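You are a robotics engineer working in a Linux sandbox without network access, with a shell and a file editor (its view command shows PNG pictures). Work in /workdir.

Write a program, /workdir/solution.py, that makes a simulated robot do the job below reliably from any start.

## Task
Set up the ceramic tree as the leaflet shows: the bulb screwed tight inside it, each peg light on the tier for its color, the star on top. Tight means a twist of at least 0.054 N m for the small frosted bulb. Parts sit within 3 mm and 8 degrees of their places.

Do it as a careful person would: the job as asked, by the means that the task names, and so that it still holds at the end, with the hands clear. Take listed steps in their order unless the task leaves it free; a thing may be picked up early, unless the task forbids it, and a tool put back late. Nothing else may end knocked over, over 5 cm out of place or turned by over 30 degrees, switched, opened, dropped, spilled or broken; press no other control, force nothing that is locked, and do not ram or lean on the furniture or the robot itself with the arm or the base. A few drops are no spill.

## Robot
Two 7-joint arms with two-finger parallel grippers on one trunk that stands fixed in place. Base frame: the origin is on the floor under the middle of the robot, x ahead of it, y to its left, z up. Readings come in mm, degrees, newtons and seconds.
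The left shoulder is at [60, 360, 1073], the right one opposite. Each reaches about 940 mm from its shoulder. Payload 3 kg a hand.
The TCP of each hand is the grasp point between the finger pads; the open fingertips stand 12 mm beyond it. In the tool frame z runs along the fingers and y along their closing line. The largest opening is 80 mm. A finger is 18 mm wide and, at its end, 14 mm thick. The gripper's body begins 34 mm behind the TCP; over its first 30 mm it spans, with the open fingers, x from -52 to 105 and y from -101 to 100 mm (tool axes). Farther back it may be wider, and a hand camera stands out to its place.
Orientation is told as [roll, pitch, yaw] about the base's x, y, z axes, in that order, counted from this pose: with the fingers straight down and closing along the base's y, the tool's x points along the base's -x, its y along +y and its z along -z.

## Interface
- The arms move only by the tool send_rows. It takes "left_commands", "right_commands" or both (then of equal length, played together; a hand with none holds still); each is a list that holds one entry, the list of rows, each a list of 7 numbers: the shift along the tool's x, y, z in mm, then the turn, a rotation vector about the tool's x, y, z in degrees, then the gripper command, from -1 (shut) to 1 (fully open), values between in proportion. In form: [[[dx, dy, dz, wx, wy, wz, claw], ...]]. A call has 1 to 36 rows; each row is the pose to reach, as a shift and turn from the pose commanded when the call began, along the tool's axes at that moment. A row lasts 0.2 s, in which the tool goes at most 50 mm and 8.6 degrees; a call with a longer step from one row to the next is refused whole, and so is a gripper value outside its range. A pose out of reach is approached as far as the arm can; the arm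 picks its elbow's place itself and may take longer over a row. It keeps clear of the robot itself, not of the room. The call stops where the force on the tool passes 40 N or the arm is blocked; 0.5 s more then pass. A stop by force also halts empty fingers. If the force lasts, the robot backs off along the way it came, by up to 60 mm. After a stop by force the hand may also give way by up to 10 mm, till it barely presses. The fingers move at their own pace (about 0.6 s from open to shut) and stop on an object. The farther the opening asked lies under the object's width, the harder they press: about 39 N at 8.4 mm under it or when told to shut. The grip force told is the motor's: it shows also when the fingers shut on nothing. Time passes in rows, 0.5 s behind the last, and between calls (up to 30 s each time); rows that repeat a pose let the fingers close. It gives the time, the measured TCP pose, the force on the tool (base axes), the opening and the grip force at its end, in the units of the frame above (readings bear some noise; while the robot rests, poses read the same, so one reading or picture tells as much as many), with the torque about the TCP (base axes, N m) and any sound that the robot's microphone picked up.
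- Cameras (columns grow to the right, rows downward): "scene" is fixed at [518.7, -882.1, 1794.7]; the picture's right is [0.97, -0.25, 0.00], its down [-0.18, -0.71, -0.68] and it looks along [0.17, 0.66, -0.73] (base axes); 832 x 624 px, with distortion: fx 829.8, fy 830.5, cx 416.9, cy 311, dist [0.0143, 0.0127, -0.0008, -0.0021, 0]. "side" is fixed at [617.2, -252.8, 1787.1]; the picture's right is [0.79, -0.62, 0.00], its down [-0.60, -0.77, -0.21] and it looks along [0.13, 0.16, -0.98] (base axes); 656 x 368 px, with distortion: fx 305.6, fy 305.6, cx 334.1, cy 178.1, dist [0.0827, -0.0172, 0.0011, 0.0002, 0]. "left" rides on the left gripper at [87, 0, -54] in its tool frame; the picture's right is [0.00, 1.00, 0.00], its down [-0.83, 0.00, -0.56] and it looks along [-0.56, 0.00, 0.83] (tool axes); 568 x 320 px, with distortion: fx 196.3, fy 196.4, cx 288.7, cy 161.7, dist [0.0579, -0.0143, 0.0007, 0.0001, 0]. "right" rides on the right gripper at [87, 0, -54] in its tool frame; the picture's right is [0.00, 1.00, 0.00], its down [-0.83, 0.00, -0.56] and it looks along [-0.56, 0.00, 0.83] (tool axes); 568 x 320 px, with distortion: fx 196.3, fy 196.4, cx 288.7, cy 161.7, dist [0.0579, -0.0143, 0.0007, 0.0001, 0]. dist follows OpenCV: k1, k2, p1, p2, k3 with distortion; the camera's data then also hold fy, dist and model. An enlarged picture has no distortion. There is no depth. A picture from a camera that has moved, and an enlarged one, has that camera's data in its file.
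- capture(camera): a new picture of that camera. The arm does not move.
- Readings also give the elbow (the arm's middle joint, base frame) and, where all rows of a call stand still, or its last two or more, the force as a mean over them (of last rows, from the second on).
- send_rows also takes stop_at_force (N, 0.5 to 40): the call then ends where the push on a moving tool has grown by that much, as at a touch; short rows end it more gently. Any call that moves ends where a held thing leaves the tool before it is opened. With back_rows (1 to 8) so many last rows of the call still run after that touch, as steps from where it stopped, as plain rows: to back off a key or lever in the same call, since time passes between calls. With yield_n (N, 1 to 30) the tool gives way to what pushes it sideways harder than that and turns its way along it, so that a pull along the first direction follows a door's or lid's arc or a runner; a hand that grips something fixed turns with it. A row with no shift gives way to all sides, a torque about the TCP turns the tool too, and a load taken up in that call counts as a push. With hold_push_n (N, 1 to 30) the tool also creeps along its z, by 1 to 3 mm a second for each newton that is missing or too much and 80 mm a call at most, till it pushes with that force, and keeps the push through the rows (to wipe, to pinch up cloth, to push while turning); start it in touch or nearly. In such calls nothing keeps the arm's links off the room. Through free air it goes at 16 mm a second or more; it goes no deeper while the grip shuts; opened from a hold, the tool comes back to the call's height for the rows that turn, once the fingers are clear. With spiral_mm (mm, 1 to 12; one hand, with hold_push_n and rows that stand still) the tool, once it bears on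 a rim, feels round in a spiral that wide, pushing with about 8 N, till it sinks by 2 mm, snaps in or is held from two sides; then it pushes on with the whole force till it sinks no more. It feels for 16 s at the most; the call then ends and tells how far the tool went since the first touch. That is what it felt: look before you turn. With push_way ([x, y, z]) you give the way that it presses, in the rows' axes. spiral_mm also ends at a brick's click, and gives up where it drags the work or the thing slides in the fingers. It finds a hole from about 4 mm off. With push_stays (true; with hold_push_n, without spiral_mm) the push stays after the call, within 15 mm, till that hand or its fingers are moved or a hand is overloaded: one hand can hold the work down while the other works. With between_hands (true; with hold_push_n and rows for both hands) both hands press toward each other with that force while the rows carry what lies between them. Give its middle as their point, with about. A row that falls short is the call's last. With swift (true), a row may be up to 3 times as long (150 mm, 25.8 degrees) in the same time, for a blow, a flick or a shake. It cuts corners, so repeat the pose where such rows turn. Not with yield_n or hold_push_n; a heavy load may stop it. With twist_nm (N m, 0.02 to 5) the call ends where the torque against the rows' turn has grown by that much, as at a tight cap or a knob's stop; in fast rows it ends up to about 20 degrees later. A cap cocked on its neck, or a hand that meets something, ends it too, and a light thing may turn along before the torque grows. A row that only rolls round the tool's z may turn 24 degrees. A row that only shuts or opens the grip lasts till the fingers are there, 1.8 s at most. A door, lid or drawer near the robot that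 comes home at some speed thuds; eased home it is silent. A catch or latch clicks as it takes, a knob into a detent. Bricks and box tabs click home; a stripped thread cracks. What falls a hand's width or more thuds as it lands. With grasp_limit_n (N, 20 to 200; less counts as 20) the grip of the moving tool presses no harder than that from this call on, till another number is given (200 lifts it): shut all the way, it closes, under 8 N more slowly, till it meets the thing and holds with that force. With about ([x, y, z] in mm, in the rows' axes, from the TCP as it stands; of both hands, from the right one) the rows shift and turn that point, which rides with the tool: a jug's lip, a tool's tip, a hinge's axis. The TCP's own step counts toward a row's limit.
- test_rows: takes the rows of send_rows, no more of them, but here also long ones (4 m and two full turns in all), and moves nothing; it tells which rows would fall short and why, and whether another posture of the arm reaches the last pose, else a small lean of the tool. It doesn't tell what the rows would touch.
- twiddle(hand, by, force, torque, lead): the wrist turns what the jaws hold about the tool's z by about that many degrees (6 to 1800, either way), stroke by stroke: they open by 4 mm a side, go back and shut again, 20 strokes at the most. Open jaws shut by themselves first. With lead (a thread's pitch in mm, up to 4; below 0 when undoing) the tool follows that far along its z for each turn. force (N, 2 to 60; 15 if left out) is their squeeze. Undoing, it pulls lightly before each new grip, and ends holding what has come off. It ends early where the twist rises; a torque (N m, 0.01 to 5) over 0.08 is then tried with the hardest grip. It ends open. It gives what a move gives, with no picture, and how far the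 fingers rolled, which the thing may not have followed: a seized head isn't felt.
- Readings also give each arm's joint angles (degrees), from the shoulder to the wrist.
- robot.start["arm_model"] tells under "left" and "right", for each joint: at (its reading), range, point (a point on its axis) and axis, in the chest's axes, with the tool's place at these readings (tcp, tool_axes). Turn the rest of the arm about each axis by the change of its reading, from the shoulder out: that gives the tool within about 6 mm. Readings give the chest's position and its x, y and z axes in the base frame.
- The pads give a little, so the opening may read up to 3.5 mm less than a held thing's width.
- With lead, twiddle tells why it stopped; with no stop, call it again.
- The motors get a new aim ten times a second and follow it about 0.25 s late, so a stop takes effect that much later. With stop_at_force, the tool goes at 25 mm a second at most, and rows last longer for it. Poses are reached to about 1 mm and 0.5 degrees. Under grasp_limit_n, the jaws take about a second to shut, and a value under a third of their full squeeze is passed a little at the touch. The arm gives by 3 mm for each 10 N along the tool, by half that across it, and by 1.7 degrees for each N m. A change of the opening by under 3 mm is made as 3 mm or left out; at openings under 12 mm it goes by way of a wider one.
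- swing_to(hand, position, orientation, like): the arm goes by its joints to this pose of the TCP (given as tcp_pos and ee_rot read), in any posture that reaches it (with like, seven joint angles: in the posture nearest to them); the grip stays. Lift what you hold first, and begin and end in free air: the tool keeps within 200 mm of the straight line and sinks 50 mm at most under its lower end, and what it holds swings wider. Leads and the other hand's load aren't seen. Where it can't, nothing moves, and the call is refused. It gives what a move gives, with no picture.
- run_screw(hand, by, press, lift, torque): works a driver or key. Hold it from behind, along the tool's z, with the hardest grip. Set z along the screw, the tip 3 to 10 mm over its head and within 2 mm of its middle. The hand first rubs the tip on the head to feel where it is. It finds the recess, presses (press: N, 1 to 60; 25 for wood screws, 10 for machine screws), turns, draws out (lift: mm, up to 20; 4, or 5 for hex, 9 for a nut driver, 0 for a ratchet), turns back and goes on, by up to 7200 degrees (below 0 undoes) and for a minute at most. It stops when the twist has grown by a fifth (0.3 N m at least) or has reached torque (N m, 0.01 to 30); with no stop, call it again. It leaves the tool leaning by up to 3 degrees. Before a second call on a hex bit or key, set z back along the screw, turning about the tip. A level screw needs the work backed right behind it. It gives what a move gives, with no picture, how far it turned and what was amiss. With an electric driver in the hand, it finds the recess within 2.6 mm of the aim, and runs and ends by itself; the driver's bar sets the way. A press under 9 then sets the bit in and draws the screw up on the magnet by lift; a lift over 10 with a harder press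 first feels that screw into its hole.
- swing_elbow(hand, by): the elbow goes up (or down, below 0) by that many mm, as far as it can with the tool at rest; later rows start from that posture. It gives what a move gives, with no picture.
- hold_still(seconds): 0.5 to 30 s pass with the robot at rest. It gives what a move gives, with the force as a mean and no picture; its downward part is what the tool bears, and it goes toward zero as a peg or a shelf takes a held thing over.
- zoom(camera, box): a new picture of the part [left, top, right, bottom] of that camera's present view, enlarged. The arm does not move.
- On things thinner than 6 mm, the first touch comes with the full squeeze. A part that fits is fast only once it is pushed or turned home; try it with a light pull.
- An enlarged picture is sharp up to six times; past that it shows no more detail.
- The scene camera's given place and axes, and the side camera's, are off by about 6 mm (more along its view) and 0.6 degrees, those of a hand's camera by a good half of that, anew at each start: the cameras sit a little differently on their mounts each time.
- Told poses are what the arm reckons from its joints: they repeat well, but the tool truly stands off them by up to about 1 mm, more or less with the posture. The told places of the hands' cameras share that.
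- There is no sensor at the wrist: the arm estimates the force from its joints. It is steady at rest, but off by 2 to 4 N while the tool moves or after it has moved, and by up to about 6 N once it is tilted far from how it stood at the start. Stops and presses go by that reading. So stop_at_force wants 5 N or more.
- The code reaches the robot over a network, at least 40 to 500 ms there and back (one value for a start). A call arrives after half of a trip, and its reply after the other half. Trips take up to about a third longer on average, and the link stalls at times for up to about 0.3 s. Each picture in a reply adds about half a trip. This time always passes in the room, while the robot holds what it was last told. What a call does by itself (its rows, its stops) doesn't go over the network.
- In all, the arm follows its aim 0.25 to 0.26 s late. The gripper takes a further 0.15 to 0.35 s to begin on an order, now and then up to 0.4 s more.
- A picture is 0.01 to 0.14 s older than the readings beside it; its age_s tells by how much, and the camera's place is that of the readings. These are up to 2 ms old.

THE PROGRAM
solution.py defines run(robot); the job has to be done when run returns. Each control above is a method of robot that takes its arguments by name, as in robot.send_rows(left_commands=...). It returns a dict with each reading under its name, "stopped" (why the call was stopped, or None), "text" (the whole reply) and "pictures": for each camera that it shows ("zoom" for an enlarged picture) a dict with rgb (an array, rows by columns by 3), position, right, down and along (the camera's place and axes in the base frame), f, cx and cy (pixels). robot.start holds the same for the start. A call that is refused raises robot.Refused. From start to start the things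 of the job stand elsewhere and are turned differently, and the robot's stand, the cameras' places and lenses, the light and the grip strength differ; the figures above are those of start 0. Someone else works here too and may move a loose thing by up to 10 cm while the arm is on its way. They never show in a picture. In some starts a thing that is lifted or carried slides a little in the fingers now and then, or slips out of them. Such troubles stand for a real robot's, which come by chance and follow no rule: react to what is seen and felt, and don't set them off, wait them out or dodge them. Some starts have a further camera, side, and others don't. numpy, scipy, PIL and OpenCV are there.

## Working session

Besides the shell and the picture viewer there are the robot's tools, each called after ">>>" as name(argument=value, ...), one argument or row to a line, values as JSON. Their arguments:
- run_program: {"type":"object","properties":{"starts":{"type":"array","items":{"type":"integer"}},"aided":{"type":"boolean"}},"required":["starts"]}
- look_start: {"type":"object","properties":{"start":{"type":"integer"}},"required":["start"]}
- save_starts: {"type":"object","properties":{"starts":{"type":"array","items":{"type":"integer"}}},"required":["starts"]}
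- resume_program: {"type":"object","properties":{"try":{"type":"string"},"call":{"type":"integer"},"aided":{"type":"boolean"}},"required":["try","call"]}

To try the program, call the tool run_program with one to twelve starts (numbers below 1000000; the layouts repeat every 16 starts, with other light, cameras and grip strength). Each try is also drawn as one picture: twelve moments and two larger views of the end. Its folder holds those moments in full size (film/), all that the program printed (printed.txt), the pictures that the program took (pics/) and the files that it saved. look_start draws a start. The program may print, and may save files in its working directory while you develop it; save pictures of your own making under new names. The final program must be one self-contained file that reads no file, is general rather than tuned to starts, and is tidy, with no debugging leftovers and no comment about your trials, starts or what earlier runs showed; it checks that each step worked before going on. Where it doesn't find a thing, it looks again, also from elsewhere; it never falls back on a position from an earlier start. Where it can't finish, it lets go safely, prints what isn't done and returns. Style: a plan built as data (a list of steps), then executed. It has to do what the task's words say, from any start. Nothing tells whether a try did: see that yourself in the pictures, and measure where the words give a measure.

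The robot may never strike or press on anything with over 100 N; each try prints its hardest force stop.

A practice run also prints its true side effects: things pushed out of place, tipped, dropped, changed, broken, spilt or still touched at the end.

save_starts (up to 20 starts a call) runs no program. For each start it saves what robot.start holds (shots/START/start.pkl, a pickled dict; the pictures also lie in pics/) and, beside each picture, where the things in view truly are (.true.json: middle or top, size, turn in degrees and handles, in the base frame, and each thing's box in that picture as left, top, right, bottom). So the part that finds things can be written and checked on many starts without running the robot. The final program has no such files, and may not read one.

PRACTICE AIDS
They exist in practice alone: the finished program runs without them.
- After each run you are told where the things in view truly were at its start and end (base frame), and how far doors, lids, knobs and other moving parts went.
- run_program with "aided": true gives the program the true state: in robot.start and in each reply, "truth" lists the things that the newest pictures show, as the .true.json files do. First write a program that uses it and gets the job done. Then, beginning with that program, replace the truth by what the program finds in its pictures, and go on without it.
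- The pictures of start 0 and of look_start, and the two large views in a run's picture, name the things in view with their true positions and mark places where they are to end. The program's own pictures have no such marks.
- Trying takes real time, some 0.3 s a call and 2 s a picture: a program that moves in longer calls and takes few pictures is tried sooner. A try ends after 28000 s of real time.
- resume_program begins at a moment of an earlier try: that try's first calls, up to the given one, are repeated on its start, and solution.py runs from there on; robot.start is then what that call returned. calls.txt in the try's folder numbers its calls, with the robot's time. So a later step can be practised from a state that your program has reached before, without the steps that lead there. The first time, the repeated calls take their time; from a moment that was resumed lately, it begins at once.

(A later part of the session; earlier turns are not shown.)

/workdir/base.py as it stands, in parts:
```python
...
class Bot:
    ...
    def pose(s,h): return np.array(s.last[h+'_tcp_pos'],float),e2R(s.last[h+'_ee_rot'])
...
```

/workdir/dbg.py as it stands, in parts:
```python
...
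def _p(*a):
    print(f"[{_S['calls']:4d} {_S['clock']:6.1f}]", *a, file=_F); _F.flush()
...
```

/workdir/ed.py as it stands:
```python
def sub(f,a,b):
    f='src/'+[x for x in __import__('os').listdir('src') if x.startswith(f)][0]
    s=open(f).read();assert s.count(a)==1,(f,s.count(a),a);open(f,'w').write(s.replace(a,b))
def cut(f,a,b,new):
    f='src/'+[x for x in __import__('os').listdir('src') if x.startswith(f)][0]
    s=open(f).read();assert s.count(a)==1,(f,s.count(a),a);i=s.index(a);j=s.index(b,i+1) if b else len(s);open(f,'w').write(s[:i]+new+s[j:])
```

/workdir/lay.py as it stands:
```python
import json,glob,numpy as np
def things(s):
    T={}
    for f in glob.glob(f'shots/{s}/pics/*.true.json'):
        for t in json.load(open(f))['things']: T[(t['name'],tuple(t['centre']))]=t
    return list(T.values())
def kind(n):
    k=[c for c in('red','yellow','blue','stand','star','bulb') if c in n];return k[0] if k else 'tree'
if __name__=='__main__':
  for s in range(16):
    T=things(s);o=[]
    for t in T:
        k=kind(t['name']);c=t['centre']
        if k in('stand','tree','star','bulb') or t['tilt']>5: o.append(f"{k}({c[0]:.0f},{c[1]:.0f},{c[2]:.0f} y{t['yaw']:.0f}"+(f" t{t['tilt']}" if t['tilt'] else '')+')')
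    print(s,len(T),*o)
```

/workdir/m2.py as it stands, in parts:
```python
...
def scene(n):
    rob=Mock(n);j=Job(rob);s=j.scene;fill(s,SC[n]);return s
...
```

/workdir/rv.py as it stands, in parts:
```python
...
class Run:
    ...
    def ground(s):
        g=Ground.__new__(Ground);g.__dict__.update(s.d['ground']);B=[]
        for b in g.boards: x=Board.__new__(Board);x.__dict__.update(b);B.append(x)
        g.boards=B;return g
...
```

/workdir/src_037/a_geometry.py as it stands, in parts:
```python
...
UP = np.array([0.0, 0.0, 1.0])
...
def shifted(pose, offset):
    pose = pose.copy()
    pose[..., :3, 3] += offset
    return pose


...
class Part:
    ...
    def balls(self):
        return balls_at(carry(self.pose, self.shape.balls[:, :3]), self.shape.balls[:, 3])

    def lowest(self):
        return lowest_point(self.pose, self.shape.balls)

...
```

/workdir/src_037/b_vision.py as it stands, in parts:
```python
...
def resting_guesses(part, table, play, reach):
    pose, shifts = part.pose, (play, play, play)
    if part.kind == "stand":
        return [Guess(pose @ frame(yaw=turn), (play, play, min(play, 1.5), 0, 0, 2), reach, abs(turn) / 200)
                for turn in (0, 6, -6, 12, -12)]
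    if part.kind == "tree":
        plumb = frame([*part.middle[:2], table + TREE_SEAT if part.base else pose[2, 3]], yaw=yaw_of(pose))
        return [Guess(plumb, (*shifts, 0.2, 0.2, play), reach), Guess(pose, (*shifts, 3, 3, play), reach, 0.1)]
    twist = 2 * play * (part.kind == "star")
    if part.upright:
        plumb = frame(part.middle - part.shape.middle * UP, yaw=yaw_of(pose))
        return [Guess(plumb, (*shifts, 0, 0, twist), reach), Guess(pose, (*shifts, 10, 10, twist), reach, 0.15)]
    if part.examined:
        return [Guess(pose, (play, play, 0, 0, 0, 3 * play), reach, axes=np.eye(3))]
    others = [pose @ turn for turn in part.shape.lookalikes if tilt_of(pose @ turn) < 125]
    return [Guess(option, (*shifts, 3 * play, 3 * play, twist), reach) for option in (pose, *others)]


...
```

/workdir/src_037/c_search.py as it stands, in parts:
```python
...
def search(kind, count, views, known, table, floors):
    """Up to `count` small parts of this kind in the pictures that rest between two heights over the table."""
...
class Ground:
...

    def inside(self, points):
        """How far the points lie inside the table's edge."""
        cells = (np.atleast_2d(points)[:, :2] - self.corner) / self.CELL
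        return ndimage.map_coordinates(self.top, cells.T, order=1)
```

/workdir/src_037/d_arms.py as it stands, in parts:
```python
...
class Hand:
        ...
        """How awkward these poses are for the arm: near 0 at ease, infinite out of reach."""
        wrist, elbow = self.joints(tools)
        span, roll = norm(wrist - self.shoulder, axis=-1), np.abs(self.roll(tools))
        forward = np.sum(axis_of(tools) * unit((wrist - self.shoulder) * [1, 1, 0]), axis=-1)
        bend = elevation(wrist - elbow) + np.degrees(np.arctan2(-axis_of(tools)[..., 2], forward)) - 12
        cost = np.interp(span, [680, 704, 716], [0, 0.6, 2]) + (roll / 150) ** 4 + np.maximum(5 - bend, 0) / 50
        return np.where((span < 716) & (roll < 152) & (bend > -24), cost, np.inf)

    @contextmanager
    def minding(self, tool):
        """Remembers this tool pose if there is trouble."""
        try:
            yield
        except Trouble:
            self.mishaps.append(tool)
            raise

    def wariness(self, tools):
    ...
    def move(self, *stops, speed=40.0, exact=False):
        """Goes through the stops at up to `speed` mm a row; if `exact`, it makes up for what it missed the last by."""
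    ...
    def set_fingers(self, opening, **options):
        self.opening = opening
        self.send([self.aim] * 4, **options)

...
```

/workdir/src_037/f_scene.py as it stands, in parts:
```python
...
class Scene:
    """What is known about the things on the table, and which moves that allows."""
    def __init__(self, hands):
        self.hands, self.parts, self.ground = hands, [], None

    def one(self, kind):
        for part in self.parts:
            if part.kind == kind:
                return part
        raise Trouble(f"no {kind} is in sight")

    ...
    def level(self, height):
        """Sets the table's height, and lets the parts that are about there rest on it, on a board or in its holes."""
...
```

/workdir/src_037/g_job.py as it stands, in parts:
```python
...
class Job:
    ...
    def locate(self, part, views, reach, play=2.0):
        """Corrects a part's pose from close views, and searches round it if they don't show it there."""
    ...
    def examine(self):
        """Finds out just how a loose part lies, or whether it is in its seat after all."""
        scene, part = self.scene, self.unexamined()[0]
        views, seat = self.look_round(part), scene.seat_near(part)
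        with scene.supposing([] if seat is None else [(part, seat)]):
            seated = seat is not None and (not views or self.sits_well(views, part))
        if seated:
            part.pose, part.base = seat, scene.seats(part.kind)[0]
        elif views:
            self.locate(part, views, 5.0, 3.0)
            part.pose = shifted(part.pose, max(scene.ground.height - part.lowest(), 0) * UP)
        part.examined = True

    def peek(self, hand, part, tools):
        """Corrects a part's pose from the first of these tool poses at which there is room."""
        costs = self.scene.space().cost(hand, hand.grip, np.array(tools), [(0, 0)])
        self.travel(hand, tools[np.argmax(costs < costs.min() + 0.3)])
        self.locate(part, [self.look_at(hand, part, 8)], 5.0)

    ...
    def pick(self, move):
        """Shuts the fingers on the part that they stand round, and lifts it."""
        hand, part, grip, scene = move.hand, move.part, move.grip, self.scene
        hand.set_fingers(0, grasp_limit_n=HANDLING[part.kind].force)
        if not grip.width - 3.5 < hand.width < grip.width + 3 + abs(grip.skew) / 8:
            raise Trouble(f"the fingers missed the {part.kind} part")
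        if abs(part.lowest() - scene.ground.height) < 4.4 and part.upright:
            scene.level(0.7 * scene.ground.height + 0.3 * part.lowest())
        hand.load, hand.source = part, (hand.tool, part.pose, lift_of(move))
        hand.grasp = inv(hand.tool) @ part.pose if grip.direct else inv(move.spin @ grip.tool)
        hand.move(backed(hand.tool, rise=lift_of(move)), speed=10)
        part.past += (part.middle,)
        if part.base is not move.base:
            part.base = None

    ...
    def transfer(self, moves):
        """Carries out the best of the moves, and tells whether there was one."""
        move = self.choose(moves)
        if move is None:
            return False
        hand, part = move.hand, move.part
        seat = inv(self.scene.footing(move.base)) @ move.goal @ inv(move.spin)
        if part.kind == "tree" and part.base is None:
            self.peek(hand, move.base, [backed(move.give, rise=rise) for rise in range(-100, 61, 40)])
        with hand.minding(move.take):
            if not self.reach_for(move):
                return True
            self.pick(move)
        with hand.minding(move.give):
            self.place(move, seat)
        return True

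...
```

```bash
cd /workdir; cp tmp/sol_037_clean.py solution.py; sed -n 15,98p runs/038_start5011/dbg.txt | grep -v "send_rows\|miss \|swing_to" | cut -c1-190; echo; for d in runs/0[1-3]*; do [ -f $d/dbg.txt ] && grep -m1 "IDENTIFY True" $d/dbg.txt | awk -v d=$d '{for(i=1;i<=NF;i++) if($i=="table") printf "%s %.1f\n", d, $(i+1)}'; done | awk '{printf "%s:%s  ", substr($1,6), $2} END{print ""}' | sed 's/_start/s/g' | fold -w 220
```

```text
[  23   45.4] IDENTIFY True 16 table 754.9024085403021 5s
[  23   45.4]       boards [(array([730.5, 322.5]), 180, array([142., 109.])), (array([ 746.5, -118.5]), 180, array([108.,  84.]))]
[  23   45.4]       stand [844.3  74.3 795.9] tilt 0 
[  23   45.4]       tree [783.3 286.9 839.1] tilt 0 
[  23   45.4]       star [619.8 279.4 800.4] tilt 0 
[  23   45.4]       bulb [620.4 197.1 761.4] tilt 90 
[  23   45.4]       red [ 647.8 -205.1  773.9] tilt 0 
[  23   45.4]       red [ 646.5 -252.9  773.9] tilt 0 
[  23   45.4]       red [655.    4.  773.9] tilt 0 
[  23   45.4]       red [ 820.6 -263.5  773.9] tilt 3 
[  23   45.4]       red [ 721.9 -119.   784.9] tilt 0 
[  23   45.4]       yellow [561.5  82.3 773.9] tilt 0 
[  23   45.4]       yellow [ 722.7 -168.1  784.9] tilt 0 
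[  23   45.4]       yellow [717.1  98.8 773.9] tilt 0 
[  23   45.4]       yellow [ 771.1 -118.9  784.9] tilt 0 
[  23   45.4]       blue [ 575.9 -109.2  773.9] tilt 0 
[  23   45.4]       blue [602.3  20.7 773.9] tilt 0 
[  23   45.4]       blue [ 774.9 -166.8  781.5] tilt 23 
[  27   61.9]   fit locate bulb [25, 27] q 0.92 moved [-1.   2.4  0. ] turn [-0.2  0.4  0.3] ERR [-0.6  0.7  0.4] tilt 90.1/90
[  31   72.7]   fit locate blue [29, 31] q 0.86 moved [-0.  -1.8 -0.8] turn [-6.4 22.8  0.2] ERR [-0.2  1.4  1.2] tilt 0.7/0
[  32   72.7] MOVE right yellow park up [715.3  92.  781.6] [  0. -26.  75.] -> [580.  -47.  781.6] [ -0. -26.  90.] cost 0.09 skew 0.0 w 11.6
[  34   79.8]   fit locate yellow [34] q 0.90 moved [ 1.   0.2 -3.2] turn [0. 0. 0.] ERR [-0.8 -0.   2.2] tilt 0.0/0
[  36   82.7]   fit locate yellow [34, 36] q 0.92 moved [ 0.6  1.9 -1.5] turn [0. 0. 0.] ERR [-0.3  1.9  0.7] tilt 0.0/0
[  43  102.7]   WORLD yellow peg light [580. -41. 774.] -> [580. -41. 769.] tcp dist 14
[  45  105.0]   fit locate yellow [45] q 0.96 moved [-0.2 -1.7 -3.5] turn [ 0.  0. -0.] ERR [-0.2 -0.7  1.9] tilt 0.0/0
[  46  105.0] MOVE right bulb park lying [597.6 189.7 769.3] [-0.   0.  54.3] -> [ 752.  -300.8  769.3] [  0.   -0.1 120. ] cost 5.06 skew -30 w 11.4
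[  48  123.8]   fit locate bulb [48] q 0.83 moved [-2.1 -2.1  0. ] turn [ 0.  -0.   0.1] ERR [-2.8 -1.4  4.9] tilt 90.1/90
[  50  126.8]   fit locate bulb [48, 50] q 0.44 moved [-0.6 -0.6  0. ] turn [ 0.  -0.   1.5] ERR [-3.3 -2.1  4.9] tilt 90.1/90
[  50  126.8]   fit locate bulb [48, 50] q 0.95 moved [ 2.6  3.2 -5.8] turn [-0.6 -0.4 -0.2] ERR [-0.2  1.8 -0.9] tilt 90.0/90
[  52  137.6]   WORLD small frosted bulb [616. 197. 761.] -> [613. 209. 765.] tcp dist 23
[  52  137.6]   WORLD gold tree star [619. 281. 791.] -> [619. 289. 791.] tcp dist 104
[  58  156.0]   WORLD small frosted bulb [ 740. -281.  769.] -> [ 750. -274.  761.] tcp dist 28
[  59  158.4]   WORLD small frosted bulb [ 750. -274.  761.] -> [ 760. -269.  761.] tcp dist 70
[  63  167.8]   fit locate bulb [61, 63] q 0.06 moved [-5.9 -1.1  5.8] turn [-16.4  -9.5  -6.4] ERR [-24.2 -16.   12.2] tilt 108.9/90
[  63  167.8]   fit locate bulb [61, 63] q 0.93 moved [18.1 16.2 -4.3] turn [ 0.   0.  -4.1] ERR [0.1 1.2 0.6] tilt 90.0/90
[  66  180.6] MOVE left stand park up [844.3  74.3 804.9] [ -0.  -22.  -12.6] -> [700.  110.  804.9] [  0. -22. -15.] cost 0.37 skew 0.0 w 22
[  68  186.2]   fit locate stand [68] q 1.00 moved [ 3.4 -2.4 -4.6] turn [ 0.   0.  -0.5] ERR [-0.2 -2.1  0.3] tilt 0.0/0 yaw 16.9/-133.0
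[  70  189.3]   fit locate stand [68, 70] q 0.94 moved [ 0.5 -0.1 -0.5] turn [0. 0. 0.] ERR [ 0.2 -2.2 -0.2] tilt 0.0/0 yaw 16.9/-133.0
[  75  200.6]   fit check_load stand [75] q 0.95 moved [ 0.4  0.  -0.1] turn [-0.4 -0.5  0.1] ERR [ 0.6 -1.5 -0.4] tilt 0.7/0 yaw 15.2/-134.0
[  78  207.9]   WORLD white tree stand [700. 112. 779.] -> [700. 112. 774.] tcp dist 30
[  80  210.3]   fit locate stand [80] q 0.98 moved [ 0.2  0.  -4.4] turn [ 0.  0. -0.] ERR [ 0.2 -2.   0.5] tilt 0.0/0 yaw 15.2/-134.0
[  82  215.8] MOVE right bulb seat lying [ 758.1 -263.8  771.3] [ -0.   37.  115.9] -> [701.6 104.8 823.5] [ -0.  -53.  105.2] cost 1.87 skew 0.0 w 22

014s1:751.7  015s1:751.5  015s8:748.8  017s12:751.4  017s3:752.9  017s6:750.5  017s7:751.3  018s1600:750.9  018s1603:751.5  018s1605:751.5  018s1606:749.5  018s1607:750.4  018s1612:750.5  020s1696:749.4  020s1697:749.3  
020s1698:749.7  020s1700:750.9  020s1701:750.7  020s1704:749.8  020s1705:750.8  020s1706:750.2  020s1707:751.3  020s1709:752.4  020s1710:750.6  020s1711:753.9  021s2000:749.3  021s2001:748.6  021s2002:750.6  021s2003:747
.8  021s2004:750.8  021s2005:748.3  021s2006:751.2  021s2007:750.0  021s2008:748.3  021s2009:752.8  021s2010:750.8  021s2011:752.5  023s2012:752.7  023s2013:751.1  023s2014:750.1  023s2015:749.7  023s2016:748.9  023s2017
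:752.0  023s2018:750.8  023s2019:749.8  023s2020:749.4  023s2021:750.8  023s2022:748.4  023s2023:750.9  024s2024:750.2  024s2025:751.5  024s2026:748.5  024s2027:749.9  024s2028:750.3  024s2029:748.7  024s2030:751.0  024s
2031:749.7  024s2032:747.6  024s2033:750.6  024s2036:749.6  024s2037:750.7  027s3002:749.4  027s3004:753.5  027s3009:750.2  027s3011:750.0  030s3012:750.2  030s3013:747.8  030s3017:748.7  030s3020:750.1  030s3023:750.2  
030s3024:748.8  030s3025:750.0  030s3026:750.9  030s3029:748.1  030s3030:751.0  030s3031:747.7  030s3033:752.0  032s3017:749.4  033s4000:747.9  033s4001:750.5  033s4002:750.6  033s4003:749.1  033s4004:750.4  033s4005:750
.9  033s4008:752.2  033s4009:751.4  033s4012:750.9  033s4013:748.4  033s4014:748.5  033s4015:750.7  034s4001:750.7  035s4001:750.7  036s4013:749.2  038s5011:754.9  
```

```bash
cd /workdir; cat > t77.py <<'EOF'
import glob,re,numpy as np,collections
S=collections.defaultdict(list)
for f in sorted(glob.glob('runs/0[23]*/dbg.txt')):
    if f<'runs/023': continue
    L=open(f).read().split('\n');mv=None;last={}
    for l in L:
        if ' MOVE ' in l: mv=l.split('MOVE ')[1].split()[:4]
        if 'IDENTIFY' in l or 'grasp_limit_n' in l: mv=None
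        m=re.search(r'fit locate (\w+) \[(\d+), (\d+)\] q ([\d.]+).*ERR \[(.*?)\] tilt ([\d.]+)/(\d+)',l)
        if not m or float(m[4])<0.65: continue
        k='peg' if m[1] in('red','yellow','blue') else m[1];e=[float(x) for x in m[5].split()]
        if np.linalg.norm(e)>12: continue
        if mv and mv[1]==m[1]: S['reach',k,'up' if int(m[7])<12 else 'lying'].append((e[2],f))
        elif not mv and k!='tree': S['examine',k,'up' if int(m[7])<12 else 'lying'].append((e[2],f))
for k,v in sorted(S.items()):
    z=np.array([a for a,_ in v]);print(k,len(z),'mean %.2f sd %.2f'%(z.mean(),z.std()),np.percentile(z,[0,2,50,98,100]).round(1))
EOF
python3 t77.py; grep -n "level(\|ground.height" src/g_job.py; grep -n "def \|^class " mock.py
```

```text
('examine', 'bulb', 'lying') 139 mean 0.28 sd 0.49 [-1.  -0.8  0.2  1.1  1.2]
('examine', 'peg', 'lying') 95 mean 0.25 sd 0.43 [-0.9 -0.8  0.2  1.   1.9]
('examine', 'peg', 'up') 1 mean 1.20 sd 0.00 [1.2 1.2 1.2 1.2 1.2]
('examine', 'stand', 'up') 52 mean 0.14 sd 0.41 [-0.7 -0.6  0.1  1.1  1.6]
('reach', 'bulb', 'lying') 94 mean -0.09 sd 0.93 [-2.  -1.6 -0.1  1.7  4.9]
('reach', 'peg', 'lying') 68 mean -0.05 sd 0.79 [-3.4 -2.2  0.1  1.1  1.6]
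('reach', 'peg', 'up') 677 mean 0.47 sd 0.57 [-2.  -0.8  0.5  1.6  2.3]
('reach', 'stand', 'up') 62 mean -0.38 sd 0.56 [-1.7 -1.3 -0.3  1.   1.1]
('reach', 'star', 'up') 54 mean 0.27 sd 0.57 [-1.2 -0.8  0.3  1.4  1.6]
('reach', 'tree', 'up') 207 mean 0.11 sd 1.18 [-3.1 -2.6  0.2  2.2  2.9]
86:        heights = np.arange(600, 900, 3) if scene.ground is None else scene.ground.height + np.arange(-3, 13, 3)
90:        table = stand.pose[2, 3] if scene.ground is None else scene.ground.height
102:        scene.level(scene.ground.height)
122:        parts, table = self.scene.parts, self.scene.ground.height
189:            part.pose = shifted(part.pose, max(scene.ground.height - part.lowest(), 0) * UP)
220:        if abs(part.lowest() - scene.ground.height) < 4.4 and part.upright:
221:            scene.level(0.7 * scene.ground.height + 0.3 * part.lowest())
429:        self.site[2] = scene.ground.height
515:        return pose[2, 3] - self.scene.ground.height - BULB_HOME
6:class Mock:
8:    def __init__(s,n):
10:    def send_rows(s,left_commands=None,right_commands=None,**k):
17:    def test_rows(s,**k): return {}
18:    def twiddle(s,by,**k): return {**s.r,'fingers rolled':by}
19:def true_parts(n):
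27:def fill(s,sc):
38:    def init(s,r): oi(s,r);rob.job=s
41:    def identify(s,views):
49:    def pick(s,m):
```

```bash
cd /workdir; cat > /tmp/x.py <<'EOF'
from ed import *
sub('f','''        self.hands, self.parts, self.ground = hands, [], None
''','''        self.hands, self.parts, self.ground, self.gaugings = hands, [], None, 0
''')
sub('f','''    @contextmanager
    def supposing(''','''    def gauge(self, part):
        """Corrects the table's height from a part that was seen from close by, if it rests on the bare table."""
        error = part.lowest() - self.ground.height
        if abs(error) < 7 and part.base is None and self.ground.bare(part.middle):
            self.gaugings += 1
            self.level(self.ground.height + error * max(1 / (self.gaugings + 0.2), 0.3))

    @contextmanager
    def supposing(''')
sub('c','''    def inside(self, points):''','''    def bare(self, point):
        """Whether no board lies under the point."""
        return norm(self.balls()[:, :2] - point[:2], axis=1).min() > 7

    def inside(self, points):''')
sub('g','''            self.locate(part, views, 5.0, 3.0)
            part.pose = shifted(''','''            self.locate(part, views, 5.0, 3.0)
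            scene.gauge(part)
            part.pose = shifted(''')
sub('g','''        if abs(part.lowest() - scene.ground.height) < 4.4 and part.upright:
            scene.level(0.7 * scene.ground.height + 0.3 * part.lowest())
''','''        if part.upright:
            self.scene.gauge(part)
''')
sub('g','''        hand, part, grip, scene = move.hand, move.part, move.grip, self.scene
        hand.set_fingers(0''','''        hand, part, grip = move.hand, move.part, move.grip
        hand.set_fingers(0''')
sub('g','''        if part.kind == "tree" and part.base is None:
            self.peek(''','''        if part.kind == "tree" and move.base and norm((part.middle - move.base.middle)[:2]) > 60:
            self.peek(''')
EOF
PYTHONPATH=. python3 /tmp/x.py; diff -r src_037 src; cat mock.py | cut -c1-200
```

```text
diff -r src_037/c_search.py src/c_search.py
262a263,266
>     def bare(self, point):
>         """Whether no board lies under the point."""
>         return norm(self.balls()[:, :2] - point[:2], axis=1).min() > 7
> 
diff -r src_037/f_scene.py src/f_scene.py
48c48
<         self.hands, self.parts, self.ground = hands, [], None
---
>         self.hands, self.parts, self.ground, self.gaugings = hands, [], None, 0
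74a75,81
> 
>     def gauge(self, part):
>         """Corrects the table's height from a part that was seen from close by, if it rests on the bare table."""
>         error = part.lowest() - self.ground.height
>         if abs(error) < 7 and part.base is None and self.ground.bare(part.middle):
>             self.gaugings += 1
>             self.level(self.ground.height + error * max(1 / (self.gaugings + 0.2), 0.3))
diff -r src_037/g_job.py src/g_job.py
188a189
>             scene.gauge(part)
216c217
<         hand, part, grip, scene = move.hand, move.part, move.grip, self.scene
---
>         hand, part, grip = move.hand, move.part, move.grip
220,221c221,222
<         if abs(part.lowest() - scene.ground.height) < 4.4 and part.upright:
<             scene.level(0.7 * scene.ground.height + 0.3 * part.lowest())
---
>         if part.upright:
>             self.scene.gauge(part)
327c328
<         if part.kind == "tree" and part.base is None:
---
>         if part.kind == "tree" and move.base and norm((part.middle - move.base.middle)[:2]) > 60:
import sys,time,pickle,glob,json
SRC=''.join(open(f).read() for f in sorted(glob.glob('src/*.py')))
exec(SRC)
import lay
np.set_printoptions(precision=1,suppress=True,linewidth=170)
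class Mock:
    class Refused(Exception): pass
    def __init__(s,n):
        s.start=pickle.load(open(f'shots/{n}/start.pkl','rb'));s.r={k:v for k,v in s.start.items() if k!='pictures'};s.r['stopped']=None;s.calls=0;s.rows=0
    def send_rows(s,left_commands=None,right_commands=None,**k):
        h='left' if left_commands else 'right';R=np.array((left_commands or right_commands)[0]);assert len(R)<=36
        d=np.diff(np.vstack([np.zeros(7),R]),axis=0);rot=Rotation.from_rotvec(np.vstack([np.zeros(3),R[:,3:6]]),degrees=True)
        assert norm(d[:,:3],axis=1).max()<=50 and np.degrees((rot[:-1].inv()*rot[1:]).magnitude()).max()<=8.6,d
        T=tool_frame(s.r[h+'_tcp_pos'],s.r[h+'_ee_rot']);M=frame(R[-1,:3]);M[:3,:3]=rot[-1].as_matrix();T=T@M
        s.r=dict(s.r);s.r[h+'_tcp_pos']=place_of(T);s.r[h+'_ee_rot']=orientation_of(T);hand=[x for x in s.job.hands if x.name==h][0]
        s.r[h+'_width']=max((R[-1,6]+1)*40,hand.grip.width);s.r[h+'_contact_force']=[0,0,0];s.r[h+'_ft_torque']=[0,0,.2*(R[-1,6]<-.9)];s.calls+=1;s.rows+=len(R);return s.r
    def test_rows(s,**k): return {}
    def twiddle(s,by,**k): return {**s.r,'fingers rolled':by}
def true_parts(n):
    out=[]
    for t in lay.things(n):
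        k=lay.kind(t['name']);c=np.array(t['centre'],float);H={'stand':24,'tree':98.5,'star':29.5,'bulb':26.5}.get(k,19.5)
        if t['tilt']<5: p=frame([*c[:2],t['foot_top_z'][0]],yaw=t['yaw'])
        else: p=frame(c,pitch=t['tilt'],yaw=AXES.get((n,k),0))@frame(-H*UP)
        out.append(Part(k,p))
    return out
def fill(s,sc):
    P,G=sc;s.parts=[Part(k,p) for k,p in P];g=Ground.__new__(Ground);g.__dict__.update(G);s.ground=g
    B=[]
    for b in G['boards']:
        x=Board.__new__(Board);x.__dict__.update(b);B.append(x)
    g.boards=B;g.far_end=max(p.middle[0] for p in s.parts)+85;s.level(g.height)
if __name__=='__main__':
  SC=pickle.load(open('tmp/scenes.pkl','rb'))
  for n in map(int,sys.argv[1].split(',')):
    rob=Mock(n);t0=time.time();LOG=[]
    oi=Job.__init__
    def init(s,r): oi(s,r);rob.job=s
    Job.__init__=init
    Hand.zoom=lambda s,box:None;Hand.calibrate=lambda s:True
    def identify(s,views):
        if s.scene.parts: return True
        fill(s.scene,SC[n]);return True
    Job.identify=identify;Job.locate=lambda *a,**k:None;Job.check_load=lambda *a:None
    Job.sits_well=lambda *a:True;Job.bulb_excess=lambda s:(s.look_round(s.scene.one('bulb')),0)[1];Job.height_over=lambda *a:0
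    class V: eye=np.zeros(3)
    Hand.zoom=lambda s,box:V
    op=Job.pick
    def pick(s,m):
        T=m.take;G=m.goal@m.grip.tool
        LOG.append(f"{m.hand.name[0].upper()}{m.part.kind[:4]}{'>' if m.base else '~'}{m.cost:.1f}")
        if len(sys.argv)>2: print(f'  {time.time()-t0:5.1f}',m.hand.name,m.part.kind,'seat' if m.base else 'PARK',place_of(T),orientation_of(T),'->',place_of(G),orientation_of(G),'%.2f'%m.cost,m.grip.
        return op(s,m)
    Job.pick=pick
    run(rob);Job.pick=op;Job.__init__=oi
    j=rob.job;print(n,'OK' if j.mounted('star') else 'FAIL','site',j.site,'t%.0f'%(time.time()-t0),'calls',rob.calls,'rows',rob.rows,*LOG)
```

```bash
cd /workdir; cat > stress.py <<'EOF'


# ======== stress: wrong table height, false alarm about the tree
_id2 = Job.identify
def identify(self, views):
    first = self.scene.ground is None
    r = _id2(self, views)
    if first and self.scene.ground is not None:
        s = self.scene; d = 750 + (5 if int(s.one('stand').pose[0, 3] * 10) % 2 else -5) - s.ground.height
        s.ground.height += d
        for p in s.parts:
            if p.kind != 'tree': p.pose = shifted(p.pose, d * UP)
        _p('STRESS table', s.ground.height)
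    return r
Job.identify = identify
_gauge = Scene.gauge
def gauge(self, part):
    _gauge(self, part); _p('   GAUGE', part.kind, '%.1f' % self.ground.height)
Scene.gauge = gauge
_mount = Job.mount
def mount(self, kind):
    if kind == 'yellow' and 'alarm' not in _S:
        _S['alarm'] = 1; self.scene.one('tree').base = None; _p('STRESS alarm'); return
    _mount(self, kind)
Job.mount = mount
EOF
sed 's/^    run(rob);Job.pick=op/    om=Job.mount;AL=[]\n    def mount(s,kind):\n        if kind=="yellow" and not AL: AL.append(1);s.scene.one("tree").base=None;LOG.append("ALARM");return\n        om(s,kind)\n    Job.mount=mount\n    run(rob);Job.mount=om;Job.pick=op/' mock.py > mock2.py
(OMP_NUM_THREADS=1 python3 mock2.py 0,1,2,3,4,5,6,7 > tmp/mockA.txt 2>&1 &); OMP_NUM_THREADS=1 python3 mock2.py 8,9,10,11,12,13,14,15 > tmp/mockB.txt 2>&1; sleep 10; cat tmp/mockA.txt tmp/mockB.txt | grep -v "is set up" | sed -E 's/site.*calls ([0-9]+).*(ALARM [^ ]+ [^ ]+).*/\1 \2/'
```

```text
0 OK 331 ALARM Ltree>0.0 Ryell>0.4
1 OK 296 ALARM Ltree>0.0 Lyell>0.4
2 OK 305 ALARM Ltree>0.1 Ryell>1.0
3 OK 301 ALARM Ltree>0.0 Ryell>0.5
4 OK 312 ALARM Rtree>0.0 Ryell>0.9
5 OK 312 ALARM Ltree>0.6 Ryell>0.6
6 OK 303 ALARM Ltree>0.7 Ryell>0.4
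7 OK 278 ALARM Ltree>0.0 Lyell>0.4
8 OK 297 ALARM Rtree>0.1 Ryell>1.1
9 OK 325 ALARM Rtree>0.0 Ryell>0.3
10 OK 311 ALARM Ltree>0.0 Ryell>0.5
11 OK 287 ALARM Ltree>0.9 Ryell>0.8
12 OK 275 ALARM Ltree>1.1 Lyell>0.9
13 OK 301 ALARM Ltree>1.1 Ryell>0.7
14 OK 320 ALARM Ltree>0.1 Ryell>1.1
15 OK 346 ALARM Ltree>0.1 Ryell>0.3
```

```bash
cd /workdir; cp -r src src_039; cat src/*.py dbg.py stress.py > solution.py; python3 -c "import ast;ast.parse(open('solution.py').read())"; wc -l solution.py
```

```text
2490 solution.py
```

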